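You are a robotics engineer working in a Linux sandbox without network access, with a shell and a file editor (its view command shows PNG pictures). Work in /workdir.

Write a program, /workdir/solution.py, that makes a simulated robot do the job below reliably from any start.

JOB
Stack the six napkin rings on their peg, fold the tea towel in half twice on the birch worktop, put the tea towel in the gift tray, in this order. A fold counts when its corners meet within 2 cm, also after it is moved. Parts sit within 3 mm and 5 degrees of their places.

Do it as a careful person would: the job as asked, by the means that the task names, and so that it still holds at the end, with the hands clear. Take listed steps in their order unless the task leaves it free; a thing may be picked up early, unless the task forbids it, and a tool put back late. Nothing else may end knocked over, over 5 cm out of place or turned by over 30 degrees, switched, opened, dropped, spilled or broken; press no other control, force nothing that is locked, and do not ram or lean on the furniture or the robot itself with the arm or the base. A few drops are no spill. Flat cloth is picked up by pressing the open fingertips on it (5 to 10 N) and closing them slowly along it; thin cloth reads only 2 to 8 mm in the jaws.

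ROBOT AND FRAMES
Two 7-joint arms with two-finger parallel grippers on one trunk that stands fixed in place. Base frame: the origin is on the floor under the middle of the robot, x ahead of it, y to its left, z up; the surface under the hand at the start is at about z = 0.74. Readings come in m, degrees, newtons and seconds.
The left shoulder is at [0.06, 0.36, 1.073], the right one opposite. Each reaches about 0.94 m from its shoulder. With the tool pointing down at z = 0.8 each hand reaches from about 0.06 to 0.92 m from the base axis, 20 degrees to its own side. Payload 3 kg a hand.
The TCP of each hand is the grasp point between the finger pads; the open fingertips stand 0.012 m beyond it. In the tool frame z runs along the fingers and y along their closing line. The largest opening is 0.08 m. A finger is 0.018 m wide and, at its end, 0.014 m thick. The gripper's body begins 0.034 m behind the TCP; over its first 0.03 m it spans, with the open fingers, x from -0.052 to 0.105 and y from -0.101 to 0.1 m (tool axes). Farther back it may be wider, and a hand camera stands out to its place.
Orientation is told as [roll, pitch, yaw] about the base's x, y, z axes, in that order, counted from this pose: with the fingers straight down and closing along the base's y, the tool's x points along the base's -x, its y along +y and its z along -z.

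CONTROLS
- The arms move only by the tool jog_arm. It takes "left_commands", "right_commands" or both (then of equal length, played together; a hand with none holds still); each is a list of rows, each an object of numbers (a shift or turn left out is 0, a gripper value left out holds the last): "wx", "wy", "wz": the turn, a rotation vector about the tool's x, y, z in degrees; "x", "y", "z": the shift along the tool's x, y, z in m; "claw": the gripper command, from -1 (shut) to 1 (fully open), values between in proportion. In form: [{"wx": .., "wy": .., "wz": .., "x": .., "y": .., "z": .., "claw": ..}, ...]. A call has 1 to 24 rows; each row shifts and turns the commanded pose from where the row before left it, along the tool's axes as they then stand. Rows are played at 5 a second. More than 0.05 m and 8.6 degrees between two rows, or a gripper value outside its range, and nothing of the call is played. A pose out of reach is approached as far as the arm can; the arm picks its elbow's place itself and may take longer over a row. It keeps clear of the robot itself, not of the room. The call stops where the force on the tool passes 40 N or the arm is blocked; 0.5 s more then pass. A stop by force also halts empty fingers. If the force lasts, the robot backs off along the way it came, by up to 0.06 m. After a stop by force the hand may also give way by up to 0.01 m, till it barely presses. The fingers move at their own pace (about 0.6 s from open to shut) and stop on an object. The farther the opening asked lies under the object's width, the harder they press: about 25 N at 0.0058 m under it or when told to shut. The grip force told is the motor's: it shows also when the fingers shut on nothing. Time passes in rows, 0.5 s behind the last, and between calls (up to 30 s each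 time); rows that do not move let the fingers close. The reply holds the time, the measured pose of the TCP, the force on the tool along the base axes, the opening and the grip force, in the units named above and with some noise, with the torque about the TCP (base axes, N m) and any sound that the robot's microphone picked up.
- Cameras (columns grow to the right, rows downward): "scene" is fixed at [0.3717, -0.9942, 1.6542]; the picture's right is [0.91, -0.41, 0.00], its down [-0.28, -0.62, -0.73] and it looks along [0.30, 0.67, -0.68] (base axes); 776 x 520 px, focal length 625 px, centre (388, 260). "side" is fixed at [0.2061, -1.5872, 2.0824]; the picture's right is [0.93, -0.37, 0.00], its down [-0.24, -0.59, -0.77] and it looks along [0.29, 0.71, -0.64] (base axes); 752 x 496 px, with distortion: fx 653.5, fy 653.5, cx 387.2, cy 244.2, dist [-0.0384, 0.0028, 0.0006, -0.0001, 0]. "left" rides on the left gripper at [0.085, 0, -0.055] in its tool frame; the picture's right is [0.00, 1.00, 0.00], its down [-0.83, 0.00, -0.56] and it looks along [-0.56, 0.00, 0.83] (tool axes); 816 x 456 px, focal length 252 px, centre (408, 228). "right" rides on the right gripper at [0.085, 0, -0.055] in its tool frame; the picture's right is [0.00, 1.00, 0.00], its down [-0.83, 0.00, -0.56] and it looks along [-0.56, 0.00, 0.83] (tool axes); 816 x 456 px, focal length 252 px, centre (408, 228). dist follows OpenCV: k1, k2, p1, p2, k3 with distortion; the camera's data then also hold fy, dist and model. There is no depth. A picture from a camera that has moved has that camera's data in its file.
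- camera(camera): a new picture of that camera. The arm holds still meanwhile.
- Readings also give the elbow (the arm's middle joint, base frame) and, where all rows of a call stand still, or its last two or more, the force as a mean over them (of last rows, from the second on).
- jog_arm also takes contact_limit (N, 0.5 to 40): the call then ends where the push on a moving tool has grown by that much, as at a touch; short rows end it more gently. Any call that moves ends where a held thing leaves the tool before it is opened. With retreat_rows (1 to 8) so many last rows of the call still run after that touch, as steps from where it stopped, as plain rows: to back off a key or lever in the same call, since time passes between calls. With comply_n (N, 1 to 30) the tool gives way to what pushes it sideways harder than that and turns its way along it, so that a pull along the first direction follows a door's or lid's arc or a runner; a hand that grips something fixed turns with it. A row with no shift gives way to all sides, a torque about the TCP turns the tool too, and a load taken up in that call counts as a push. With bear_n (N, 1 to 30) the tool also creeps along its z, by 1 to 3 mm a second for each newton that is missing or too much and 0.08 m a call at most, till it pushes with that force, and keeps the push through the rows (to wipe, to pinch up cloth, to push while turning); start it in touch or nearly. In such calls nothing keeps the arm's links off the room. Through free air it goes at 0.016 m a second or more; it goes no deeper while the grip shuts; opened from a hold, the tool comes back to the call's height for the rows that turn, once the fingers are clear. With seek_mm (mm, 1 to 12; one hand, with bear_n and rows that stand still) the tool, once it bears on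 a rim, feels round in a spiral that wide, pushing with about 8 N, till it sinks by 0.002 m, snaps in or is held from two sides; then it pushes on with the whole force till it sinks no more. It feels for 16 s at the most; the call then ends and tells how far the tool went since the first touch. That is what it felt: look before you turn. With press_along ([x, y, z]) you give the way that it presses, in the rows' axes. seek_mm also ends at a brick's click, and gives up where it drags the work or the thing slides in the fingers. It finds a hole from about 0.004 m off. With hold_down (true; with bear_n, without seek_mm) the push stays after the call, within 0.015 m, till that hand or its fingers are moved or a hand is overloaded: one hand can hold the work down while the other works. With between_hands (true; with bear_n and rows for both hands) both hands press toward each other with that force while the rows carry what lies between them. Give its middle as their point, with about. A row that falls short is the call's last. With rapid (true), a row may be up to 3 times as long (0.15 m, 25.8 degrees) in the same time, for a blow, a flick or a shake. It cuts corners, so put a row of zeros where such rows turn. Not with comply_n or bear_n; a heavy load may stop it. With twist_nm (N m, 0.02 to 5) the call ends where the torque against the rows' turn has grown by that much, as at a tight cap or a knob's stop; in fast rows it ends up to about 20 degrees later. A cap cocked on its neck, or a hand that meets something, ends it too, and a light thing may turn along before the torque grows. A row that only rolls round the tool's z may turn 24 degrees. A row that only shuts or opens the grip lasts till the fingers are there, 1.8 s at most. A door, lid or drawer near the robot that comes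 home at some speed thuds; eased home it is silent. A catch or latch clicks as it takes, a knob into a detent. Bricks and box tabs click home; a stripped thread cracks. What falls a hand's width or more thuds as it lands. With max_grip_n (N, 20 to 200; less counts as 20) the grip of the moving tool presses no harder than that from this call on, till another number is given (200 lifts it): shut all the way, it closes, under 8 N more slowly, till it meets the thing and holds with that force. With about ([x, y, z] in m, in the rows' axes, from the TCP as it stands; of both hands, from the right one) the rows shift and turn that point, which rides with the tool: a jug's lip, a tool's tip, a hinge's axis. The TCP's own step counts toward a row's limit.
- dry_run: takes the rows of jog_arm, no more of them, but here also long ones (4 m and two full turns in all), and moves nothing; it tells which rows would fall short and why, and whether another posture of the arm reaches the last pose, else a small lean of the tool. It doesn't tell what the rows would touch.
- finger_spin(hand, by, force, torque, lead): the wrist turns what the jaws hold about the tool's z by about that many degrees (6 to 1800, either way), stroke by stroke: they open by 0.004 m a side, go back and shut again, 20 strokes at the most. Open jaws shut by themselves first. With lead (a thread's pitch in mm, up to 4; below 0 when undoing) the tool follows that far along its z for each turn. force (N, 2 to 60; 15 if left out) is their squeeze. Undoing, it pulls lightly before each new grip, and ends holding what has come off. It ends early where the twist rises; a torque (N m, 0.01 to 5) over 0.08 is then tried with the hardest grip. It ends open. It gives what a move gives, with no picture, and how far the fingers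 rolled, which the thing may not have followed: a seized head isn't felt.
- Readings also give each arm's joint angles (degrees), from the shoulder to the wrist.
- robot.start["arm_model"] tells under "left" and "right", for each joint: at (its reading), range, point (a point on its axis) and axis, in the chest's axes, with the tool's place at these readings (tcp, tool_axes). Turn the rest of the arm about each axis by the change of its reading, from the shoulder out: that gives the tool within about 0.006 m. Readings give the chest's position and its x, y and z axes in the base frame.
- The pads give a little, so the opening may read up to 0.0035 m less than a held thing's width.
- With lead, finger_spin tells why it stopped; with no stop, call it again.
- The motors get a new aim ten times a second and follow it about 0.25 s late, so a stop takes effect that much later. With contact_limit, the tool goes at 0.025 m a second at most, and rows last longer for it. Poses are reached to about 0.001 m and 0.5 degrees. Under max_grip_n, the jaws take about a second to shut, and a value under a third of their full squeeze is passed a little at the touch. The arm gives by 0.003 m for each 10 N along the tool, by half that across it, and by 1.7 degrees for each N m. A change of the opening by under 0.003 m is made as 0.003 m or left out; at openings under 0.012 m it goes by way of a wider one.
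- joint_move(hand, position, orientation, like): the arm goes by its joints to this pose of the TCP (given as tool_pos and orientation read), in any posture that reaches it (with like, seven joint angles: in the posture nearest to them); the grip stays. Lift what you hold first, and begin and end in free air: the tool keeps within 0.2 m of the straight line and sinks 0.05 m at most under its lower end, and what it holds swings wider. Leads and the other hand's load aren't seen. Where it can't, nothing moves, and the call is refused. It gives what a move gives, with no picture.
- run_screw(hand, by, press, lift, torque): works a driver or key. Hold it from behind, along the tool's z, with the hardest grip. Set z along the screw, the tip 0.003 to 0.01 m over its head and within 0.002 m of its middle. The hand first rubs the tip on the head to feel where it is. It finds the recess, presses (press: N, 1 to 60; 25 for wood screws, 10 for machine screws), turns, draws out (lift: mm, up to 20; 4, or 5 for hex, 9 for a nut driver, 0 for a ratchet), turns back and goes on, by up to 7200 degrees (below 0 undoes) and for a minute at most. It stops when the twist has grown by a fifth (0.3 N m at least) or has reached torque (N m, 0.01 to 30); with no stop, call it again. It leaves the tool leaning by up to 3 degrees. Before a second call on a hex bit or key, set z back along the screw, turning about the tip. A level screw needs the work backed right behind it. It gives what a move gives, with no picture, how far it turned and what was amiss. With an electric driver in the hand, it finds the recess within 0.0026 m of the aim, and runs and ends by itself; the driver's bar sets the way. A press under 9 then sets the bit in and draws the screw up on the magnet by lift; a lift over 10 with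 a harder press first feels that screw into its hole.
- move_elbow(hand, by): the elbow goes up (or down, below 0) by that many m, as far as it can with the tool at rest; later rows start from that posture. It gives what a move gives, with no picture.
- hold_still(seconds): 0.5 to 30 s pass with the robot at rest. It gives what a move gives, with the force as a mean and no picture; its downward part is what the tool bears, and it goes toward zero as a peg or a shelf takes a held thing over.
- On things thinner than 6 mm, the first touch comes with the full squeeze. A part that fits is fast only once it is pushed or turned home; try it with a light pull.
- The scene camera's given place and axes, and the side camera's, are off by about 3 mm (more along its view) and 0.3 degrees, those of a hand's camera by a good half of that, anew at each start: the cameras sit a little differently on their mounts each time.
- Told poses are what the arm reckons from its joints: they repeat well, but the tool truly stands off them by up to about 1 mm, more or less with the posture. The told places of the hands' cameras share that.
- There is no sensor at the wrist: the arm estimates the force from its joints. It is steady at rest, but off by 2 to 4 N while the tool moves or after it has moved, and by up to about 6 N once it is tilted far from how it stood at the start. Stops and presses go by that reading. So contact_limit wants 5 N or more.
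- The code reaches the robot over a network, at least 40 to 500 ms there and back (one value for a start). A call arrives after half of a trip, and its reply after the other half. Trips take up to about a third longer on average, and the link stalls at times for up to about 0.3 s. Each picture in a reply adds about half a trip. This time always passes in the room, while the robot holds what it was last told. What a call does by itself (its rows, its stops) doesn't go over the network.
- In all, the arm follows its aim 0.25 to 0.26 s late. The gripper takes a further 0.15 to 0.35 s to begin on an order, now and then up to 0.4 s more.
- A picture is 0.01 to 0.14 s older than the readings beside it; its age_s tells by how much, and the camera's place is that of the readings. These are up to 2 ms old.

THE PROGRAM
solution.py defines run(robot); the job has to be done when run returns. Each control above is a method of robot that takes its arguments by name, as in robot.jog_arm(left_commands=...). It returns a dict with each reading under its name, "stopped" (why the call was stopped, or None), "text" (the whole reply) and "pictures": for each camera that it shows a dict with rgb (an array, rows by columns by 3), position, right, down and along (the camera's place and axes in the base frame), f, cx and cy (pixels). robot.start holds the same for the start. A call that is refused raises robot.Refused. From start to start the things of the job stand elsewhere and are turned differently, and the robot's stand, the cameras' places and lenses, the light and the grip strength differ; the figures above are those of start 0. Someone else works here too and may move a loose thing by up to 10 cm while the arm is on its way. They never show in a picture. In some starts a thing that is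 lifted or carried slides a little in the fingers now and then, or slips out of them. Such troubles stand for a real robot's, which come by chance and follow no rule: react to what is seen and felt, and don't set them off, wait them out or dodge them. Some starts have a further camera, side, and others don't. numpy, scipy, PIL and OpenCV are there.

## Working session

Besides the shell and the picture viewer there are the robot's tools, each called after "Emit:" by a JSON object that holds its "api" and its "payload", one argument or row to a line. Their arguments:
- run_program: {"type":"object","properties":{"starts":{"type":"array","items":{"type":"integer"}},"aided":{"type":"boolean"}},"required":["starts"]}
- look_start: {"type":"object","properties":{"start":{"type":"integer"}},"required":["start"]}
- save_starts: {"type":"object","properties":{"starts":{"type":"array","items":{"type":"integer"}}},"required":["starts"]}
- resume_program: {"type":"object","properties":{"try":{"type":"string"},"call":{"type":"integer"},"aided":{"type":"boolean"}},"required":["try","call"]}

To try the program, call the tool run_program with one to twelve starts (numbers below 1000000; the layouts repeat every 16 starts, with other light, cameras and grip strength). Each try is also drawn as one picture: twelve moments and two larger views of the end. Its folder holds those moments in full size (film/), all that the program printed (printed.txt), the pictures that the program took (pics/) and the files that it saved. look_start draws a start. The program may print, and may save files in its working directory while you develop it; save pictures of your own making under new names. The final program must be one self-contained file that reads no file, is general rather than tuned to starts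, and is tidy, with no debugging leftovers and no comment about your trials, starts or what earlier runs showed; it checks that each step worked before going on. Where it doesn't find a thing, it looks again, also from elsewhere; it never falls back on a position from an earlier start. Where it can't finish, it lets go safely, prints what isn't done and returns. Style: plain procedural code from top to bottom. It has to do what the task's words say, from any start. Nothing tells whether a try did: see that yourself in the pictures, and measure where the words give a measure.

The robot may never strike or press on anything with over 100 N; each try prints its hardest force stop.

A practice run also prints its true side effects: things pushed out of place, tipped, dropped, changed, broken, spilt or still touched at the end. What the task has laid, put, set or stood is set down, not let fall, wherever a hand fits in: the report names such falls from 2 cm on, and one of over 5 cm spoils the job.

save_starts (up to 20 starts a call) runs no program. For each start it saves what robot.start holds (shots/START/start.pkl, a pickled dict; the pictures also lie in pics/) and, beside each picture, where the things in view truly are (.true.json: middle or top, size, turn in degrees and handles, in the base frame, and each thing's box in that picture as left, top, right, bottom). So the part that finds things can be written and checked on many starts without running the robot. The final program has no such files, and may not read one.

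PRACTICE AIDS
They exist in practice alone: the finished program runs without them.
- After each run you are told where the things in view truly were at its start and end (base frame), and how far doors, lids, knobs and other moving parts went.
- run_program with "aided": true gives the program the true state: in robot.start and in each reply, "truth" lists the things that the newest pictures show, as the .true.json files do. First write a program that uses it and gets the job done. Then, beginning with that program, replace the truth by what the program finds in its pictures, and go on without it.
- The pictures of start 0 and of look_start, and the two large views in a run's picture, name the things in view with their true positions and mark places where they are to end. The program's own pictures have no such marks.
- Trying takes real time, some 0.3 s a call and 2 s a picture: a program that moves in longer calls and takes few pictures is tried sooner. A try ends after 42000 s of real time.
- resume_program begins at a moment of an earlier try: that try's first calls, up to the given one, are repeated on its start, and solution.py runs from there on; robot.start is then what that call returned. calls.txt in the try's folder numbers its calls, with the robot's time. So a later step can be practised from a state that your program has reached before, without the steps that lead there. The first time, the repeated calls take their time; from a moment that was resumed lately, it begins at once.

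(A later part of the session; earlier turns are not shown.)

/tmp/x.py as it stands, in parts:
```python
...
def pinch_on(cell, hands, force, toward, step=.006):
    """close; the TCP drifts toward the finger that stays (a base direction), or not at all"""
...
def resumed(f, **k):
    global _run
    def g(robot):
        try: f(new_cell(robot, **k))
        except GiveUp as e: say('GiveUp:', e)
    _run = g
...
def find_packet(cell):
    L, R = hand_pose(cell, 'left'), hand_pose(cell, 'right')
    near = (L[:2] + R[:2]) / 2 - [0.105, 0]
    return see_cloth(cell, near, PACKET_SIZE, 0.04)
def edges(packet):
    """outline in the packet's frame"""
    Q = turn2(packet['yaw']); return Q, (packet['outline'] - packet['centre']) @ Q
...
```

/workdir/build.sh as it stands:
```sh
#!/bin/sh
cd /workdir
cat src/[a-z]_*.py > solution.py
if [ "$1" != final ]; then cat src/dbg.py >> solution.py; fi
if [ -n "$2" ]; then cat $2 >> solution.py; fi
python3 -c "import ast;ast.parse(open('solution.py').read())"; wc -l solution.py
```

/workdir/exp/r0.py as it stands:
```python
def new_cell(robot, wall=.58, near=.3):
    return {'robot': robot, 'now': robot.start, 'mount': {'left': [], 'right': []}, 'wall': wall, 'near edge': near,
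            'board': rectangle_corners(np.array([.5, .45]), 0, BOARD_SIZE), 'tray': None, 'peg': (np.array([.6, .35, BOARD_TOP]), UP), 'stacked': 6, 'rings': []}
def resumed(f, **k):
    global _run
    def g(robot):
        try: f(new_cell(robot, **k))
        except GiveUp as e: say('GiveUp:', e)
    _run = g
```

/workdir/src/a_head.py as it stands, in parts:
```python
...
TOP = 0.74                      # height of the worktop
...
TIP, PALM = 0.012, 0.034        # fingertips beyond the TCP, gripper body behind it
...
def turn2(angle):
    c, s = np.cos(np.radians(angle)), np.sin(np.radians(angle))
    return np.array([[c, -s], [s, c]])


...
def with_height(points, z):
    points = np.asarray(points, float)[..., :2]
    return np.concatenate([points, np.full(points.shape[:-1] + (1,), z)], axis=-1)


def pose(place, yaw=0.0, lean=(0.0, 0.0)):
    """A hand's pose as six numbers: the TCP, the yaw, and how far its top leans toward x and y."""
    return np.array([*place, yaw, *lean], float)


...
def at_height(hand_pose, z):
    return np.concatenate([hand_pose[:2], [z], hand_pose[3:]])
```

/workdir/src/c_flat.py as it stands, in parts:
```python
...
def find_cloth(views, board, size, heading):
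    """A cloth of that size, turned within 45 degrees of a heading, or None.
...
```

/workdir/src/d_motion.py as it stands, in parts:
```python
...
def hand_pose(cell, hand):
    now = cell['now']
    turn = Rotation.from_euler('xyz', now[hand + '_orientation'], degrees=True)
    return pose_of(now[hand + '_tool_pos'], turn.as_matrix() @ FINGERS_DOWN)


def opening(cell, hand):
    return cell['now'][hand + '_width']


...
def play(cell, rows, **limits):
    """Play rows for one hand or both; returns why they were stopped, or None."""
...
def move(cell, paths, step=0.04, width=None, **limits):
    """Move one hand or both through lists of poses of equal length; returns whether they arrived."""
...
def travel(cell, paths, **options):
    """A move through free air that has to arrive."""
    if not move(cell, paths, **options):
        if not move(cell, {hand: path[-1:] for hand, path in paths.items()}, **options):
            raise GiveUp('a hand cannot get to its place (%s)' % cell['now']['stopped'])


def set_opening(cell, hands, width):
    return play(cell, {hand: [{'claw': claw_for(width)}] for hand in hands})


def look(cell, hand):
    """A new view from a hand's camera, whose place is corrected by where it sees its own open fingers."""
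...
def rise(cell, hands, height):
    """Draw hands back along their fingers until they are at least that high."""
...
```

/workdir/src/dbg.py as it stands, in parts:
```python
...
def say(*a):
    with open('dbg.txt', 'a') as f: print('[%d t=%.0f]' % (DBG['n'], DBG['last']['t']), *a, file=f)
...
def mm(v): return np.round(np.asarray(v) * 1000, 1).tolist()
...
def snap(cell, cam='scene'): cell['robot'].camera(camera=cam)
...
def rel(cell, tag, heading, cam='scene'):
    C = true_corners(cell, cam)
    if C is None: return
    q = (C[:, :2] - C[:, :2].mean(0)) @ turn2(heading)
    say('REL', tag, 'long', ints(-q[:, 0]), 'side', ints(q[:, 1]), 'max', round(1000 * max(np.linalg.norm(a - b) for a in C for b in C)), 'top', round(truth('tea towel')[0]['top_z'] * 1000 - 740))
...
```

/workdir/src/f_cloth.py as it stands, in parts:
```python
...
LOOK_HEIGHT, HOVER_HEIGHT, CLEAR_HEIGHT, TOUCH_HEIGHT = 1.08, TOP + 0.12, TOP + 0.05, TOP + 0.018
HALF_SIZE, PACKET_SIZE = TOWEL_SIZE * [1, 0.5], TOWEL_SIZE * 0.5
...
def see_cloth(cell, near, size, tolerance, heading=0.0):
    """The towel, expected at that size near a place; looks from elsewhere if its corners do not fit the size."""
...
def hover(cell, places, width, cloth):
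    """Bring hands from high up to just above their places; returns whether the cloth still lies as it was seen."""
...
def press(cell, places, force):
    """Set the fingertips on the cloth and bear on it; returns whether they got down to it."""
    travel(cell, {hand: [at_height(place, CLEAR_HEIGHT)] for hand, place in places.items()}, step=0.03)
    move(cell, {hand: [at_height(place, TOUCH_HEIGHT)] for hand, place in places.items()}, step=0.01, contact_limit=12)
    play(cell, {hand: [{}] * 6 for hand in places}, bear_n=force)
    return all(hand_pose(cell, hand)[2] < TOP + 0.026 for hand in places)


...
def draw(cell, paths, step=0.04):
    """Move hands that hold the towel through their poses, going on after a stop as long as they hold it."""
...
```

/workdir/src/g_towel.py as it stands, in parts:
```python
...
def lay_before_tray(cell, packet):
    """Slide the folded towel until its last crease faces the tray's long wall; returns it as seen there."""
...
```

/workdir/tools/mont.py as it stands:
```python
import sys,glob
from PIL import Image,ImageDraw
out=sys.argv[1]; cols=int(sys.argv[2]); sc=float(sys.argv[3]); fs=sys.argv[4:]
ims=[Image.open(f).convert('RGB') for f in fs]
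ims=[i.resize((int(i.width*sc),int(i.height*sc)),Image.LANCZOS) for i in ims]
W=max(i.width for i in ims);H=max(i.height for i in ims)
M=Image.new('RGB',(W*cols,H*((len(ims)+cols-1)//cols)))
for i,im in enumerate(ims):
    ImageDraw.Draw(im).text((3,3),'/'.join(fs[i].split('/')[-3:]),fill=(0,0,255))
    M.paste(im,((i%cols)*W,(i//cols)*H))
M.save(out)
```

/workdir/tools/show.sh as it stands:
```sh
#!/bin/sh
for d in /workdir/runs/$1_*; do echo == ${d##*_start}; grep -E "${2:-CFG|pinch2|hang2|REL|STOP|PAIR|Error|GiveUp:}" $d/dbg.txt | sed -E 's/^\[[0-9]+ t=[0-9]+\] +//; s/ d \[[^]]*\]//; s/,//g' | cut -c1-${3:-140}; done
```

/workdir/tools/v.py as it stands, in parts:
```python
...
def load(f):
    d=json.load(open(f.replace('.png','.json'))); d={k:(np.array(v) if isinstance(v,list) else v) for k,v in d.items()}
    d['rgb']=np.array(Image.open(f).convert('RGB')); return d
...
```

```bash
cd /workdir; cat >> exp/c0.py <<'EOF'
def go_r(cell, path, step): draw(cell, {'right': path}, step=step)
def solo_fold(cell, near, hh=.114, off=-.003, w=.08, force=10):
    towel = see_cloth(cell, near, HALF_SIZE, 0.012); far, close = towel['corners'][2:]
    angle = np.degrees(np.arctan2(*(far - close)[::-1])); Q = turn2(angle)
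    travel(cell, {'left': [pose((0.55, 0.36, LOOK_HEIGHT))]})
    spot = (far + close) / 2 + Q @ [off, -hh]
    place = {'right': pose(with_height(spot, TOP), angle + 90)}
    hover(cell, place, w, towel); press(cell, place, force); pinch_on(cell, ['right'], force, None); say('W', mm(opening(cell, 'right'))); snap(cell, 'right'); snap(cell)
    centre, heading = cell['tray'][0], cell['tray'][1] - 90; ahead, left = turn2(heading).T
    at = lambda onward, height: pose(with_height(centre + onward * ahead + (.114 - hh) * left, TOP + height), heading + 90)
    go_r(cell, [at_height(place['right'], TOP + .014), at_height(place['right'], TOP + .185)], .014); snap(cell)
    go_r(cell, [at(-.45, .185)], .014); cell['now'] = cell['robot'].hold_still(seconds=1.0); rel(cell, 'hang', heading)
    go_r(cell, [at(-.45 + o, h) for o, h in ((0.12, 0.14), (0.23, 0.06), (0.27, 0.025))], .016); rel(cell, 'laid', heading)
    return at, heading
def carry_on(cell, at, heading, loosen=.03):
    if loosen:
        set_opening(cell, ['right'], loosen); cell['now'] = cell['robot'].hold_still(seconds=1.0); rel(cell, 'loose', heading); snap(cell, 'right')
        set_opening(cell, ['right'], 0.0); say('W', mm(opening(cell, 'right')))
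    go_r(cell, [at(-.16, .065), at(-.09, .065), at(.02, .055), at(.07, .028)], .01); rel(cell, 'in', heading)
    set_opening(cell, ['right'], .035); rise(cell, ['right'], .86); rel(cell, 'end', heading); snap(cell, 'right')
EOF
cat exp/y0.py exp/r0.py exp/c0.py - > /tmp/x.py <<'EOF'
def f(cell):
    cell['near edge'] = .25; cell['tray'] = (np.array([.5, -.346]), -6.)
    at, heading = solo_fold(cell, np.array([.535, .025]))
    carry_on(cell, at, heading)
resumed(f)
EOF
./build.sh dbg /tmp/x.py; sed -n 52,66p runs/029_start906/calls.txt; grep -E "PAIR|see" runs/029_start906/dbg.txt | cut -c1-100
```

```text
1565 solution.py
52 96.3 s jog_arm
53 97.6 s jog_arm
54 99.5 s jog_arm
55 99.6 s camera
56 101.2 s jog_arm
57 102.2 s jog_arm
58 105.8 s joint_move
59 109.0 s jog_arm
60 109.2 s camera
61 109.4 s camera
62 115.5 s jog_arm
63 115.7 s camera
64 116.0 s camera
65 117.4 s jog_arm
66 119.3 s jog_arm
[13 t=20] see [336, 460] [660, 175] yaw 3.0 miss 19 [[513, -62], [882, -84], [818, 414], [449, 382]]
[16 t=23] see [336, 460] [660, 175] yaw 3.0 miss 19 [[513, -62], [882, -84], [818, 414], [449, 382]]
[27 t=42] see [336, 460] [665, 80] yaw 3.0 miss 17 [[518, -154], [884, -125], [862, 305], [488, 300]
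[39 t=59] see [336, 460] [541, 85] yaw 1.0 miss 4 [[376, -146], [713, -139], [704, 314], [370, 310]]
[55 t=100] PAIR c0-c3 [1, 0] c1-c2 [2, -5]
[61 t=109] see [336, 230] [533, 20] yaw -0.9 miss 3 [[360, -91], [699, -94], [705, 132], [367, 135]]
[82 t=165] see [168, 230] [630, 30] yaw 1.9 miss 5 [[546, -97], [716, -77], [713, 146], [543, 139]] 
```

Emit:
{"api": "resume_program", "payload": {
  "try": "029_start906",
  "call": 59,
  "aided": true
}}

```text
start 906: the program ran to its end; ended at 167 s after 31 calls; force stops 0; side effects: none; picture: runs/034_start906/film.png
truly, at the start (base frame, m): napkin ring middle [0.302, 0.423, 0.758], turned 164.0 degrees; napkin ring middle [0.28, 0.531, 0.754], turned 173.0 degrees; napkin ring middle [0.397, 0.393, 0.758], turned -40.0 degrees; napkin ring middle [0.404, 0.497, 0.758], turned -60.0 degrees; napkin ring middle [0.469, 0.359, 0.754], turned -175.0 degrees; napkin ring middle [0.483, 0.531, 0.758], turned 170.0 degrees; tea towel middle [0.664, 0.173, 0.741], its own corners [[0.82, 0.418, 0.741], [0.484, 0.395, 0.752], [0.512, -0.063, 0.741], [0.845, -0.041, 0.747]], 100% lying open; birch worktop top [0.648, 0.09, 0.74], turned -90.0 degrees; gift tray top [0.5, -0.344, 0.744], turned -96.0 degrees; wooden peg middle [0.57, 0.455, 0.818], turned -90.0 degrees; ring board middle [0.453, 0.455, 0.744], turned -90.0 degrees
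truly, at the end (base frame, m): napkin ring middle [0.302, 0.423, 0.758], turned 164.0 degrees; napkin ring middle [0.28, 0.531, 0.754], turned 173.0 degrees; napkin ring middle [0.397, 0.393, 0.758], turned -40.0 degrees; napkin ring middle [0.404, 0.497, 0.758], turned -60.0 degrees; napkin ring middle [0.469, 0.359, 0.754], turned -174.0 degrees; napkin ring middle [0.483, 0.531, 0.758], turned 170.0 degrees; tea towel middle [0.501, -0.344, 0.75], its own corners [[0.609, -0.28, 0.745], [0.602, -0.277, 0.749], [0.586, -0.242, 0.745], [0.62, -0.288, 0.748]], 27% lying open; birch worktop top [0.648, 0.09, 0.74], turned -90.0 degrees; gift tray top [0.5, -0.344, 0.744], turned -96.0 degrees; gift tray middle [0.5, -0.344, 0.752], turned -96.0 degrees; wooden peg middle [0.57, 0.455, 0.818], turned -90.0 degrees; ink pot middle [0.703, -0.665, 0.75], turned -90.0 degrees; ring board middle [0.453, 0.455, 0.744], turned -90.0 degrees; pink box inner wall middle [0.628, -0.767, 0.741], turned to 0.0 degrees (shut 90.0, open 0.0); pink box wall top middle [0.628, -0.793, 0.741], turned to -0.0 degrees (shut 90.0, open 0.0); pink box right front ear middle [0.519, -0.816, 0.741], turned to -0.0 degrees (shut 90.0, open 0.0)
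truly, parts that move: pink box inner wall turns from 90 (shut) to 0 (open) degrees: 0 at the start, 0 to 0 on the way, 0 at the end; pink box wall top turns from 90 (shut) to 0 (open) degrees: -0 at the start, -0 to -0 on the way, -0 at the end; pink box right front ear turns from 90 (shut) to 0 (open) degrees: -0 at the start, -0 to -0 on the way, -0 at the end
```

```bash
cd /workdir; cut -c1-130 runs/034_start906/dbg.txt | tail -15; python3 tools/mont.py view/a.png 3 0.62 $(ls runs/034_start906/pics/*.png | tail -12)
```

```text
[0 t=109] CFG {'lean': 60.0, 'off': -0.003, 'depth': 0.156, 'back': 0.0}
[3 t=110] see [336, 230] [533, 21] yaw -1.0 miss 4 [[359, -90], [699, -94], [706, 132], [367, 135]] true [[705, 133, 743], [369, 1
[6 t=118] bare 0.000
[10 t=132] W 3.6
[17 t=141] REL hang long [-14, 21, -8, 1] side [16, -2, -23, 8] max 41 top 198
[19 t=146] REL laid long [-10, -5, 30, -15] side [6, -3, -22, 19] max 61 top 46
[22 t=150] REL loose long [-11, -5, 31, -15] side [6, -3, -21, 18] max 61 top 38
[24 t=156] W 3.2
[27 t=163] REL in long [-8, -5, 27, -14] side [5, -1, -21, 17] max 56 top 37
[30 t=166] REL end long [-8, -5, 28, -15] side [6, -2, -21, 17] max 57 top 36
[31 t=166] end, real time 347.08335065841675
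```

View /workdir/view/a.png

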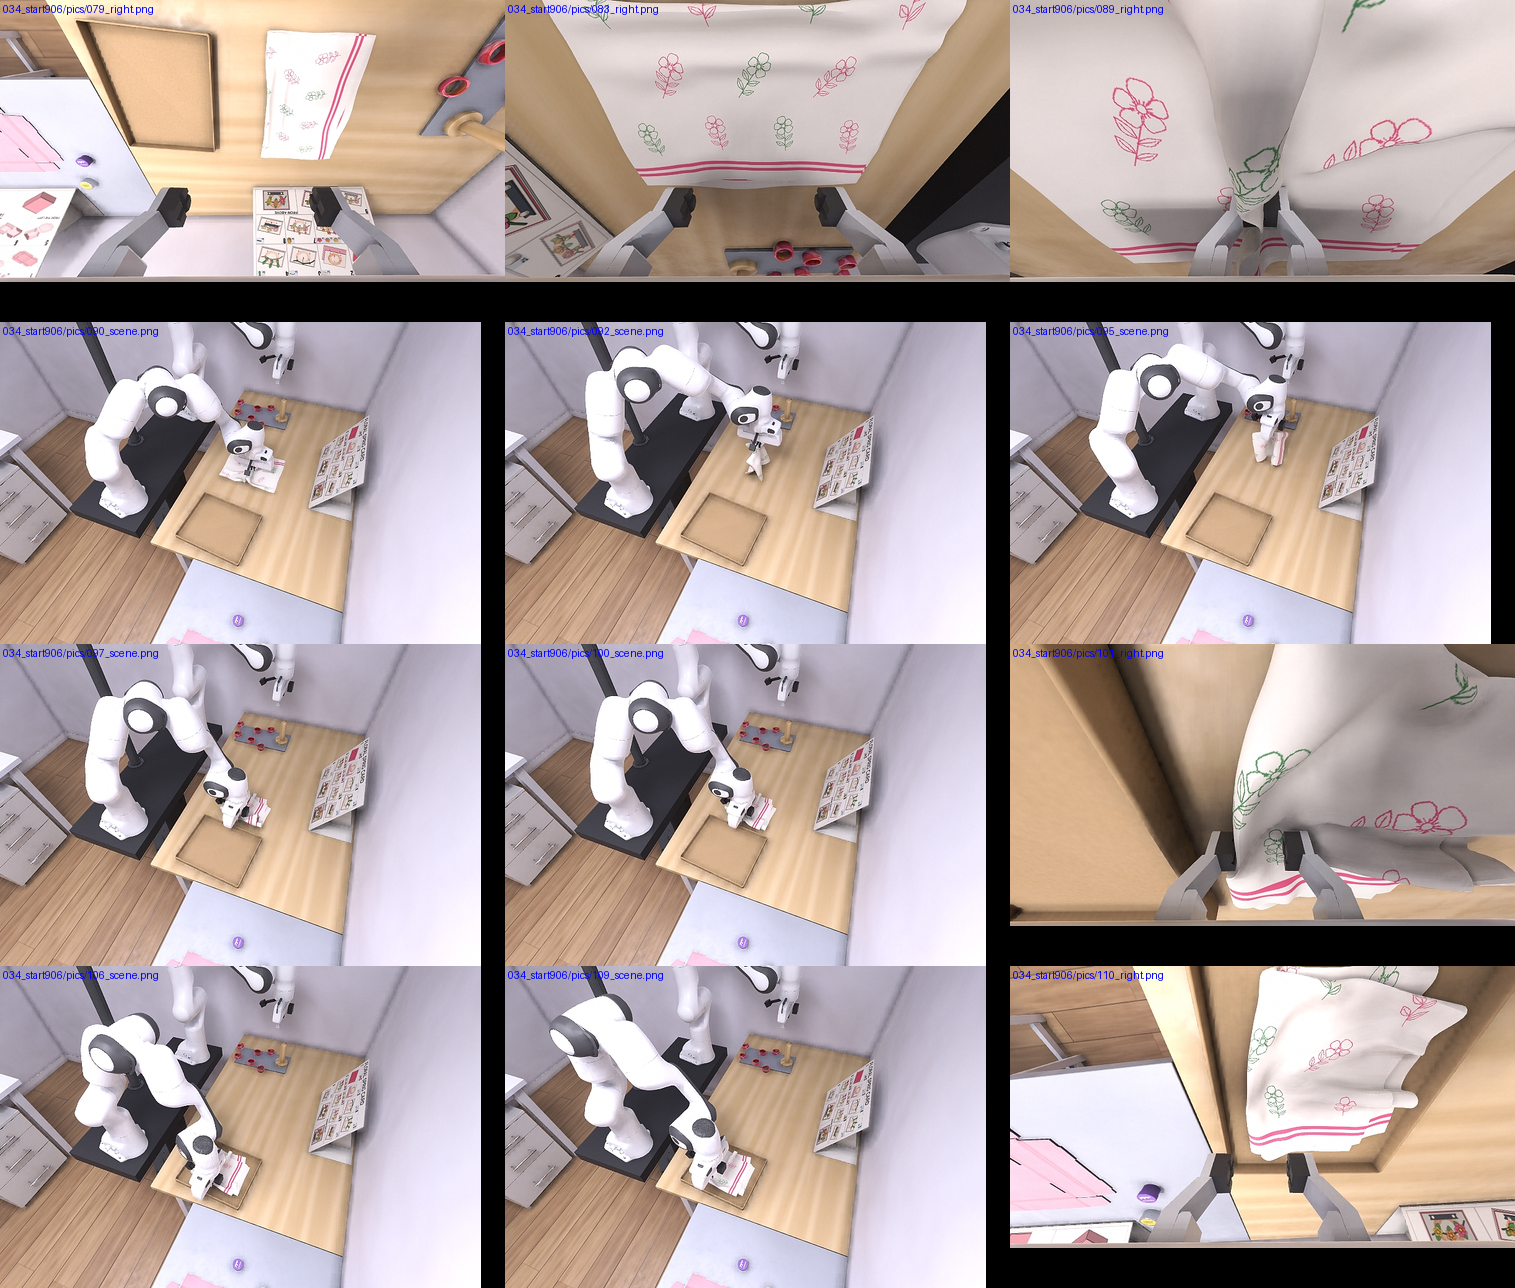

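```bash
cd /workdir; cat >> exp/c0.py <<'EOF'
def sweep_trial(cell, packet, depth, sweep, z1, z0, w=.045, force=9, aside=0.0):
    Q, q = edges(packet); hems = np.median(q[(abs(q[:, 1]) < .08) & (q[:, 0] < -.04), 0]); tip = np.median(q[(abs(q[:, 1]) < .03) & (q[:, 0] > .04), 0])
    say('CFG', depth, sweep, z1, z0, w, force, 'length', mm(tip - hems)); yaw = packet['yaw']; d = Q[:, 0]
    at = lambda onward, z: pose(with_height(packet['centre'] + Q @ [hems + depth + w / 2 + onward, aside], TOP + TIP + z), yaw + 90)
    hover(cell, {'right': at(sweep, 0)}, w, packet)
    travel(cell, {'right': [at(sweep, .04)]}, step=.03); move(cell, {'right': [at(sweep, z1)]}, step=.006); snap(cell, 'right')
    move(cell, {'right': [at(0, z0)]}, step=.003); rel(cell, 'swept', yaw, 'right')
    play(cell, {'right': [{}] * 6}, bear_n=force); snap(cell, 'right')
    pinch_on(cell, ['right'], force, -d); say('W', mm(opening(cell, 'right'))); rel(cell, 'gripped', yaw, 'right')
    centre, heading = cell['tray'][0], cell['tray'][1] - 90; ahead, last = turn2(heading)[:, 0], depth - 0.078
    path = [pose(with_height(centre + onward * ahead, TOP + height), heading + 90) for onward, height in ((-0.09, 0.06), (last - 0.05, 0.05), (last, 0.028))]
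    draw(cell, {'right': [at_height(hand_pose(cell, 'right'), TOP + 0.06)] + path}, step=0.01); rel(cell, 'in', heading, 'right')
    set_opening(cell, ['right'], 0.035); rise(cell, ['right'], .86); rel(cell, 'end', heading, 'right')
EOF
cat exp/y0.py exp/r0.py exp/c0.py - > /tmp/x.py <<'EOF'
def f(cell):
    cell['near edge'] = .25
    packet = find_packet(cell); rel(cell, 'start', packet['yaw'])
    travel(cell, {'left': [pose((0.55, 0.33, LOOK_HEIGHT))]})
    packet = lay_before_tray(cell, packet); rel(cell, 'slid', packet['yaw'], 'right')
    sweep_trial(cell, packet, .148, .016, .018, .008)
resumed(f)
EOF
./build.sh dbg /tmp/x.py
```

```text
1580 solution.py
```

Emit:
{"api": "resume_program", "payload": {
  "try": "029_start906",
  "call": 75,
  "aided": true
}}

```text
start 906: the program ran to its end; ended at 226 s after 40 calls; force stops 0; side effects: none; picture: runs/035_start906/film.png
truly, at the start (base frame, m): napkin ring middle [0.302, 0.423, 0.758], turned 164.0 degrees; napkin ring middle [0.28, 0.531, 0.754], turned 173.0 degrees; napkin ring middle [0.397, 0.393, 0.758], turned -40.0 degrees; napkin ring middle [0.404, 0.497, 0.758], turned -60.0 degrees; napkin ring middle [0.469, 0.359, 0.754], turned -175.0 degrees; napkin ring middle [0.483, 0.531, 0.758], turned 170.0 degrees; tea towel middle [0.664, 0.173, 0.741], its own corners [[0.82, 0.418, 0.741], [0.484, 0.395, 0.752], [0.512, -0.063, 0.741], [0.845, -0.041, 0.747]], 100% lying open; birch worktop top [0.648, 0.09, 0.74], turned -90.0 degrees; gift tray top [0.5, -0.344, 0.744], turned -96.0 degrees; wooden peg middle [0.57, 0.455, 0.818], turned -90.0 degrees; ring board middle [0.453, 0.455, 0.744], turned -90.0 degrees
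truly, at the end (base frame, m): napkin ring middle [0.302, 0.423, 0.758], turned 164.0 degrees; napkin ring middle [0.28, 0.531, 0.754], turned 173.0 degrees; napkin ring middle [0.397, 0.393, 0.758], turned -40.0 degrees; napkin ring middle [0.404, 0.497, 0.758], turned -60.0 degrees; napkin ring middle [0.469, 0.359, 0.754], turned -174.0 degrees; napkin ring middle [0.483, 0.531, 0.758], turned 170.0 degrees; tea towel middle [0.499, -0.345, 0.748], its own corners [[0.629, -0.289, 0.745], [0.614, -0.302, 0.75], [0.619, -0.287, 0.748], [0.629, -0.29, 0.747]], 27% lying open; birch worktop top [0.648, 0.09, 0.74], turned -90.0 degrees; gift tray top [0.5, -0.344, 0.744], turned -96.0 degrees; gift tray middle [0.5, -0.344, 0.752], turned -96.0 degrees; wooden peg middle [0.57, 0.455, 0.818], turned -90.0 degrees; ink pot middle [0.703, -0.665, 0.75], turned -90.0 degrees; ring board middle [0.453, 0.455, 0.744], turned -90.0 degrees; pink box inner wall middle [0.628, -0.767, 0.741], turned to 0.0 degrees (shut 90.0, open 0.0); pink box wall top middle [0.628, -0.793, 0.741], turned to -0.0 degrees (shut 90.0, open 0.0); pink box right front ear middle [0.519, -0.816, 0.741], turned to -0.0 degrees (shut 90.0, open 0.0)
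truly, parts that move: pink box inner wall turns from 90 (shut) to 0 (open) degrees: 0 at the start, 0 to 0 on the way, 0 at the end; pink box wall top turns from 90 (shut) to 0 (open) degrees: -0 at the start, -0 to -0 on the way, -0 at the end; pink box right front ear turns from 90 (shut) to 0 (open) degrees: -0 at the start, -0 to -0 on the way, -0 at the end; pink box front wall turns from 90 (shut) to 0 (open) degrees: -0 at the start, -0 to -0 on the way, -0 at the end
```

```bash
cd /workdir; cut -c1-130 runs/035_start906/dbg.txt | tail -15; python3 tools/mont.py view/a.png 2 0.7 $(ls runs/035_start906/pics/*right.png | tail -6)
```

```text
[6 t=165] see [168, 230] [630, 30] yaw 1.8 miss 5 [[546, -96], [716, -79], [713, 146], [543, 139]] true [[555, 140, 741], [551, 12
[7 t=165] REL start long [-8, -3, 7, 4] side [4, -7, -3, 6] max 16 top 37
[10 t=170] tray [500, -342] -6.0 [([0.5, -0.344, 0.744], -96.0)]
[12 t=175] bare 0.000
[20 t=190] packet [535, -65] yaw -96.6 miss 8 near [529, -69] -96
[22 t=193] tray [500, -346] -6.0 [([0.5, -0.344, 0.744], -96.0)]
[23 t=193] REL slid long [-7, -4, 6, 5] side [5, -6, -3, 5] max 16 top 37
[23 t=193] CFG 0.148 0.016 0.018 0.008 0.045 9 length 178.7
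[25 t=197] bare 0.000
[30 t=202] REL swept long [-7, -4, 6, 5] side [5, -6, -3, 5] max 16 top 37
[33 t=214] W 4.5
[34 t=214] REL gripped long [-6, -8, 7, 6] side [5, -5, -5, 5] max 17 top 36
[37 t=223] REL in long [4, -11, 4, 3] side [6, -8, -4, 6] max 20 top 37
[40 t=226] REL end long [4, -11, 5, 3] side [6, -8, -4, 6] max 20 top 30
[40 t=226] end, real time 377.484742641449
```

View /workdir/view/a.png

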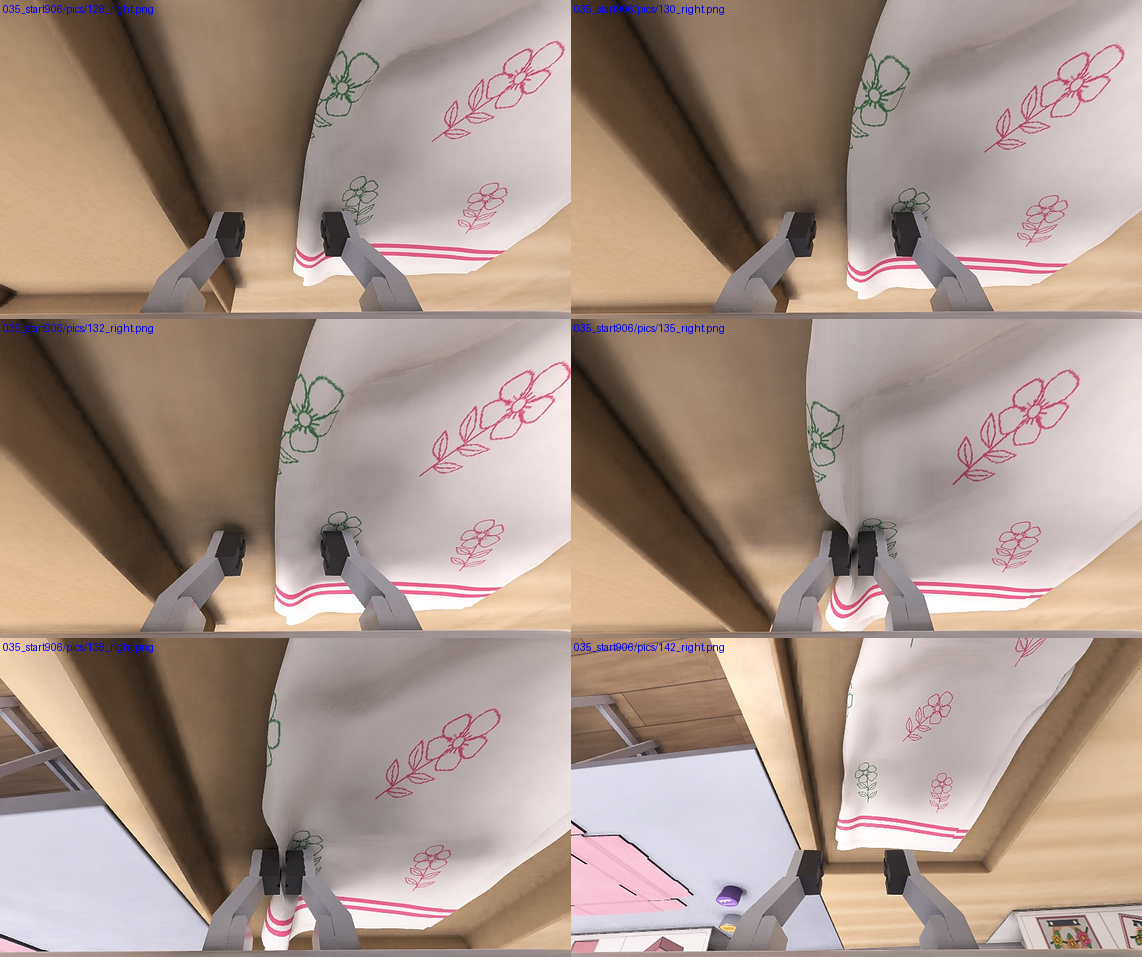

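```bash
cd /workdir; sed -n 92,100p runs/035_start906/calls.txt; cat exp/y0.py exp/r0.py exp/c0.py - > /tmp/x.py <<'EOF'
def f(cell):
    cell['near edge'] = .25; cell['tray'] = (np.array([.5, -.346]), -6.)
    packet = find_cloth([look(cell, 'right')], cell['board'], PACKET_SIZE, -96); rel(cell, 'start', packet['yaw'], None)
    sweep_trial(cell, packet, .148, .018, .0085, .007)
resumed(f)
EOF
./build.sh dbg /tmp/x.py
```

```text
92 185.2 s jog_arm
93 186.5 s jog_arm
94 189.5 s jog_arm
95 189.7 s camera
96 192.7 s jog_arm
97 192.8 s camera
98 193.9 s camera
99 196.8 s jog_arm
100 197.0 s camera
1578 solution.py
```

Emit:
{"api": "resume_program", "payload": {
  "try": "035_start906",
  "call": 94,
  "aided": true
}}

```text
start 906: the program ran to its end; ended at 216 s after 18 calls; force stops 0; side effects: none; picture: runs/036_start906/film.png
truly, at the start (base frame, m): napkin ring middle [0.302, 0.423, 0.758], turned 164.0 degrees; napkin ring middle [0.28, 0.531, 0.754], turned 173.0 degrees; napkin ring middle [0.397, 0.393, 0.758], turned -40.0 degrees; napkin ring middle [0.404, 0.497, 0.758], turned -60.0 degrees; napkin ring middle [0.469, 0.359, 0.754], turned -175.0 degrees; napkin ring middle [0.483, 0.531, 0.758], turned 170.0 degrees; tea towel middle [0.664, 0.173, 0.741], its own corners [[0.82, 0.418, 0.741], [0.484, 0.395, 0.752], [0.512, -0.063, 0.741], [0.845, -0.041, 0.747]], 100% lying open; birch worktop top [0.648, 0.09, 0.74], turned -90.0 degrees; gift tray top [0.5, -0.344, 0.744], turned -96.0 degrees; wooden peg middle [0.57, 0.455, 0.818], turned -90.0 degrees; ring board middle [0.453, 0.455, 0.744], turned -90.0 degrees
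truly, at the end (base frame, m): napkin ring middle [0.302, 0.423, 0.758], turned 164.0 degrees; napkin ring middle [0.28, 0.531, 0.754], turned 173.0 degrees; napkin ring middle [0.397, 0.393, 0.758], turned -40.0 degrees; napkin ring middle [0.404, 0.497, 0.758], turned -60.0 degrees; napkin ring middle [0.469, 0.359, 0.754], turned -174.0 degrees; napkin ring middle [0.483, 0.531, 0.758], turned 170.0 degrees; tea towel middle [0.495, -0.344, 0.748], its own corners [[0.622, -0.285, 0.745], [0.607, -0.294, 0.75], [0.611, -0.28, 0.748], [0.622, -0.283, 0.747]], 27% lying open; birch worktop top [0.648, 0.09, 0.74], turned -90.0 degrees; gift tray top [0.5, -0.344, 0.744], turned -96.0 degrees; gift tray middle [0.5, -0.344, 0.752], turned -96.0 degrees; wooden peg middle [0.57, 0.455, 0.818], turned -90.0 degrees; ink pot middle [0.703, -0.665, 0.75], turned -90.0 degrees; ring board middle [0.453, 0.455, 0.744], turned -90.0 degrees; pink box inner wall middle [0.628, -0.767, 0.741], turned to 0.0 degrees (shut 90.0, open 0.0); pink box wall top middle [0.628, -0.793, 0.741], turned to -0.0 degrees (shut 90.0, open 0.0); pink box right front ear middle [0.519, -0.816, 0.741], turned to -0.0 degrees (shut 90.0, open 0.0)
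truly, parts that move: pink box inner wall turns from 90 (shut) to 0 (open) degrees: 0 at the start, 0 to 0 on the way, 0 at the end; pink box wall top turns from 90 (shut) to 0 (open) degrees: -0 at the start, -0 to -0 on the way, -0 at the end; pink box right front ear turns from 90 (shut) to 0 (open) degrees: -0 at the start, -0 to -0 on the way, -0 at the end; pink box front wall turns from 90 (shut) to 0 (open) degrees: -0 at the start, -0 to -0 on the way, -0 at the end
```

```bash
cd /workdir; cut -c1-130 runs/036_start906/dbg.txt | tail -15; python3 tools/mont.py view/a.png 2 0.7 $(ls runs/036_start906/pics/*right.png | tail -6)
```

```text
[0 t=190] CFG {'lean': 60.0, 'off': -0.003, 'depth': 0.156, 'back': 0.0}
[1 t=190] REL start long [-7, -3, 6, 5] side [5, -6, -3, 5] max 16 top 37
[1 t=190] CFG 0.148 0.018 0.0085 0.007 0.045 9 length 178.3
[3 t=192] bare 0.000
[8 t=198] REL swept long [-7, -3, 6, 5] side [5, -6, -3, 5] max 16 top 37
[11 t=204] W 3.2
[12 t=204] REL gripped long [-5, -8, 7, 6] side [5, -5, -5, 5] max 17 top 36
[15 t=213] REL in long [2, -10, 5, 4] side [6, -8, -5, 6] max 19 top 35
[18 t=216] REL end long [1, -9, 5, 3] side [6, -8, -5, 6] max 19 top 29
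[18 t=216] end, real time 156.9241590499878
```

View /workdir/view/a.png

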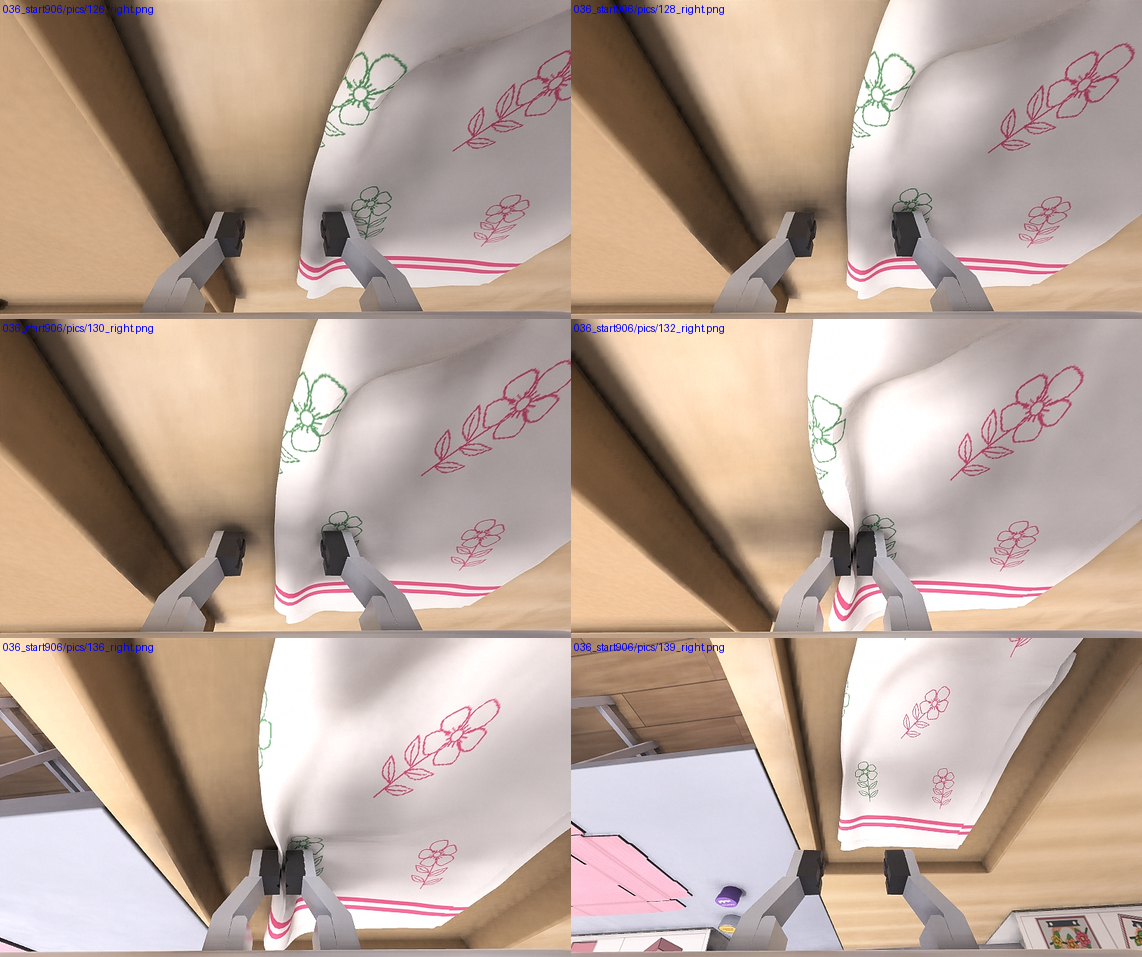

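```bash
cd /workdir; python3 - <<'EOF'
import pickle
for n,name,kw,r in pickle.load(open('runs/036_start906/log.pkl','rb')):
    if name=='jog_arm': print(n,kw,r['right_tool_pos'],r['right_force'],r['right_width'],r['right_grip_force'],r['t'])
EOF
```

```text
2 {} [0.5223, -0.1694, 0.8604] [0.1, -0.1, 0.1] 0.045 0.1 192.5
4 {} [0.5236, -0.1678, 0.7919] [1.0, 1.0, -0.7] 0.045 0.2 194.0
5 {} [0.5234, -0.1683, 0.7605] [0.0, 1.8, -2.6] 0.045 0.0 195.8
7 {} [0.5259, -0.1506, 0.7592] [-0.5, 0.8, -2.4] 0.045 0.1 198.1
9 {'bear_n': 9} [0.5267, -0.15, 0.755] [-1.4, -1.0, 7.0] 0.0449 0.2 200.2
11 {'bear_n': 9} [0.5285, -0.1357, 0.7557] [-1.2, 0.3, 8.4] 0.0032 41.1 204.5
13 {} [0.5018, -0.3114, 0.7914] [0.0, 0.7, -1.6] 0.0032 40.8 210.2
14 {} [0.4907, -0.4156, 0.7642] [0.6, 0.1, 0.0] 0.0032 41.4 213.3
16 {} [0.4905, -0.4161, 0.7638] [0.7, -0.2, -0.2] 0.0352 0.0 214.8
17 {} [0.4912, -0.4154, 0.8601] [-0.3, 0.7, -1.9] 0.0352 0.1 216.1
```

```bash
cd /workdir; tools/show.sh 027 "REL|grip |packet" 110; tools/show.sh 025 "REL|CFG|grip" 120 | head -80
```

```text
== 816
REL free long [-9 -4 6 6] side [3 0 0 -4] max 17 top 20
packet [572 -129] yaw -89.2 miss 6 near [568 -131] -90
grip True 7.3
packet [567 -399] yaw -90.1 miss 2 near [568 -406] -90
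REL end long [-4 -13 7 10] side [2 -1 1 -3] max 22 top 34
== 817
REL free long [-5 -7 4 6] side [11 -8 -7 5] max 20 top 24
packet [541 -211] yaw -100.5 miss 4 near [532 -215] -100
grip True 5.5
packet [488 -474] yaw -100.2 miss 5 near [484 -486] -100
REL end long [0 -18 9 10] side [11 -9 -7 6] max 32 top 28
== 818
REL free long [-9 -4 6 5] side [7 -6 -3 1] max 18 top 27
packet [526 -208] yaw -92.2 miss 4 near [522 -215] -92
grip True 2.3
packet [522 -491] yaw -93.8 miss 2 near [512 -490] -92
REL end long [-4 -15 9 10] side [7 -8 -2 3] max 28 top 33
== 819
REL free long [-10 -6 7 8] side [-6 6 5 -5] max 20 top 27
packet [626 -155] yaw -95.4 miss 3 near [627 -164] -94
grip True 6.6
packet [610 -437] yaw -88.6 miss 2 near [608 -438] -94
REL end long [-6 -17 10 13] side [-1 -6 7 1] max 31 top 30
== 820
REL free long [-5 -6 4 8] side [3 0 -2 -2] max 15 top 32
packet [545 -125] yaw -82.3 miss 3 near [542 -126] -82
grip False 0.0
packet [544 -120] yaw -82.3 miss 3 near [545 -125] -82
grip False 0.0
packet [544 -114] yaw -82.2 miss 3 near [544 -120] -82
grip False 0.0
packet [544 -107] yaw -81.8 miss 3 near [544 -114] -82
packet [543 -125] yaw -82.1 miss 3 near [542 -126] -82
grip True 3.8
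packet [566 -391] yaw -69.3 miss 7 near [580 -398] -82
REL end long [-1 -12 5 8] side [8 -5 -3 0] max 20 top 35
== 821
REL free long [-5 -5 4 7] side [2 -1 -1 -1] max 13 top 27
packet [458 -106] yaw -87.4 miss 5 near [456 -107] -90
grip False 0.0
packet [453 -95] yaw -88.2 miss 3 near [458 -106] -87
grip True 3.2
packet [470 -382] yaw -93.6 miss 3 near [456 -382] -90
REL end long [3 -12 4 6] side [2 -4 -1 3] max 19 top 30
== 822
REL free long [-7 -2 4 5] side [5 -3 0 -1] max 13 top 30
packet [449 -47] yaw -83.1 miss 4 near [443 -49] -84
grip True 7.0
packet [470 -322] yaw -84.2 miss 3 near [472 -322] -84
REL end long [-6 -5 4 7] side [4 -3 0 -1] max 14 top 28
== 823
REL free long [-5 -6 4 6] side [9 -9 -7 6] max 19 top 26
packet [567 -196] yaw -103.7 miss 3 near [561 -201] -102
grip False 0.0
packet [569 -196] yaw -104.0 miss 3 near [567 -196] -104
grip False 0.0
packet [570 -192] yaw -103.9 miss 3 near [569 -196] -104
packet [555 -194] yaw -100.1 miss 3 near [552 -195] -100
grip True 2.1
packet [508 -444] yaw -100.6 miss 4 near [504 -466] -100
REL end long [0 -20 9 10] side [9 -9 -6 6] max 34 top 32
== 825
== 827
REL free long [-8 -4 5 5] side [6 -5 -4 2] max 17 top 24
packet [534 -188] yaw -83.5 miss 5 near [531 -193] -84
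grip False 0.0
packet [536 -187] yaw -83.1 miss 5 near [534 -188] -84
grip True 3.4
== 829
REL free long [-8 -4 6 8] side [-3 7 5 -10] max 21 top 28
packet [514 -147] yaw -84.8 miss 6 near [507 -153] -84
grip True 2.4
packet [549 -436] yaw -93.4 miss 2 near [536 -426] -84
REL end long [-1 -8 2 7] side [-2 4 5 -7] max 19 top 29
== 831
REL free long [-5 -5 5 7] side [1 -2 -1 3] max 14 top 20
packet [489 -130] yaw -93.1 miss 3 near [490 -135] -92
grip False 0.0
packet [490 -124] yaw -92.6 miss 4 near [489 -130] -93
grip True 8.2
packet [482 -410] yaw -88.6 miss 3 near [480 -410] -92
REL end long [5 -18 5 8] side [-3 2 -1 2] max 26 top 26
== 586
CFG A 0 (0 0.002 0.04 1)
REL free long [-7 -3 4 7] side [10 -6 -8 3] max 21 at [548 129] top 24 w [34.7 34.7]
REL slid long [-8 -4 4 7] side [9 -5 -8 4] max 21 at [648 -9] top 25 w [80.1 39.8]
REL gripped long [-7 -5 4 8] side [10 -5 -8 3] max 21 at [648 -10] top 25 w [80.1 0.0]
REL in long [-7 -5 4 8] side [10 -5 -8 3] max 21 at [648 -10] top 25 w [80.1 0.0]
REL end long [-7 -5 4 8] side [10 -5 -8 3] max 21 at [648 -10] top 25 w [80.1 80.1]
== 590
CFG B 0 (0 0.002 0.04 1)
REL free long [-13 8 17 -12] side [10 -19 -9 19] max 43 at [537 106] top 47 w [79.8 35.4]
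REL slid long [-16 11 20 -14] side [13 -20 -9 16] max 43 at [642 -133] top 47 w [79.8 40.3]
REL gripped long [-14 7 20 -12] side [13 -19 -10 16] max 41 at [642 -135] top 50 w [79.8 2.3]
REL in long [-13 2 21 -10] side [14 -21 -7 15] max 40 at [658 -407] top 50 w [79.8 2.3]
REL end long [-13 2 21 -10] side [14 -21 -8 15] max 41 at [659 -409] top 48 w [79.8 79.8]
== 602
CFG C 0 (0 0.002 0.04 1)
REL free long [48 10 -14 -43] side [46 3 -90 41] max 149 at [530 131] top 37 w [79.6 34.7]
== 606
CFG A 1 (0 0.005 0.045 1)
REL free long [-4 -4 4 5] side [-1 7 3 -9] max 18 at [544 133] top 19 w [34.7 35.3]
REL slid long [-4 -5 4 5] side [-1 6 3 -8] max 18 at [648 -127] top 35 w [80.0 45.0]
REL gripped long [-4 -5 4 5] side [-1 6 3 -8] max 18 at [648 -130] top 39 w [80.0 5.6]
REL in long [0 -7 1 6] side [1 0 4 -5] max 14 at [679 -404] top 30 w [80.0 2.8]
REL end long [0 -7 2 5] side [0 0 4 -5] max 14 at [680 -406] top 28 w [80.0 80.0]
== 618
CFG B 1 (0 0.005 0.045 1)
REL free long [-2 -8 15 -3] side [-57 18 10 28] max 85 at [548 110] top 40 w [80.0 34.9]
REL slid long [-4 -8 14 -3] side [-57 19 10 28] max 85 at [621 -24] top 39 w [80.0 44.9]
REL gripped long [-4 -8 14 -3] side [-57 19 10 28] max 85 at [621 -24] top 39 w [80.0 0.0]
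REL in long [-4 -8 14 -3] side [-57 19 10 28] max 85 at [621 -24] top 39 w [80.0 0.0]
REL end long [-4 -8 14 -3] side [-57 19 10 28] max 85 at [621 -24] top 39 w [80.0 79.8]
== 622
CFG C 1 (0 0.005 0.045 1)
== 634
CFG A 2 (0 0.0 0.035 1)
REL free long [-5 -4 4 5] side [5 0 -2 -2] max 12 at [545 117] top 26 w [35.4 35.4]
REL slid long [-5 -4 4 6] side [5 0 -2 -2] max 13 at [648 -7] top 25 w [79.9 35.0]
REL gripped long [-5 -4 4 5] side [4 -1 -2 -2] max 11 at [647 -10] top 25 w [79.9 0.0]
REL in long [-5 -4 4 5] side [4 -1 -2 -2] max 11 at [647 -10] top 25 w [79.9 0.0]
REL end long [-5 -4 4 5] side [4 -1 -2 -2] max 11 at [647 -10] top 25 w [79.9 79.9]
== 638
CFG B 2 (0 0.0 0.035 1)
REL free long [-11 -7 5 14] side [-43 32 27 -17] max 75 at [550 109] top 33 w [79.9 35.3]
REL slid long [-15 -4 7 11] side [-42 32 28 -17] max 75 at [622 -132] top 29 w [79.9 34.6]
REL gripped long [-15 -4 7 11] side [-42 32 27 -17] max 75 at [623 -137] top 29 w [79.9 0.0]
REL in long [-15 -3 7 11] side [-42 32 28 -17] max 75 at [623 -136] top 29 w [79.9 0.0]
REL end long [-15 -3 7 11] side [-42 32 28 -17] max 75 at [623 -136] top 29 w [79.9 79.9]
== 650
CFG C 2 (0 0.0 0.035 1)
REL free long [18 6 -17 -7] side [-7 -10 -1 17] max 36 at [488 124] top 30 w [79.5 35.2]
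== 654
CFG A 3 (0 0.008 0.04 1)
REL free long [-5 -6 5 8] side [4 3 -3 -5] max 16 at [552 135] top 26 w [34.9 35.5]
REL slid long [-5 -6 4 7] side [5 3 -3 -5] max 16 at [655 -125] top 28 w [79.8 39.8]
REL gripped long [-4 -8 4 8] side [5 2 -3 -5] max 17 at [654 -126] top 39 w [79.8 4.2]
REL in long [0 -10 3 6] side [6 3 -4 -4] max 17 at [674 -397] top 42 w [79.8 4.1]
REL end long [0 -9 3 6] side [5 2 -4 -3] max 17 at [674 -397] top 35 w [79.8 80.0]
== 666
CFG B 3 (0 0.008 0.04 1)
REL free long [-26 15 13 -1] side [43 -58 9 5] max 110 at [554 112] top 48 w [80.0 34.8]
REL slid long [-17 1 16 0] side [53 -65 13 0] max 119 at [602 -11] top 38 w [80.0 39.8]
REL gripped long [-15 1 16 -1] side [52 -67 14 1] max 121 at [604 -12] top 43 w [80.0 2.0]
REL in long [10 -38 18 10] side [48 -68 -14 35] max 125 at [552 -238] top 46 w [80.0 2.0]
REL end long [9 -36 18 10] side [48 -67 -15 34] max 124 at [552 -238] top 45 w [80.0 79.8]
== 670
CFG C 3 (0 0.008 0.04 1)
```

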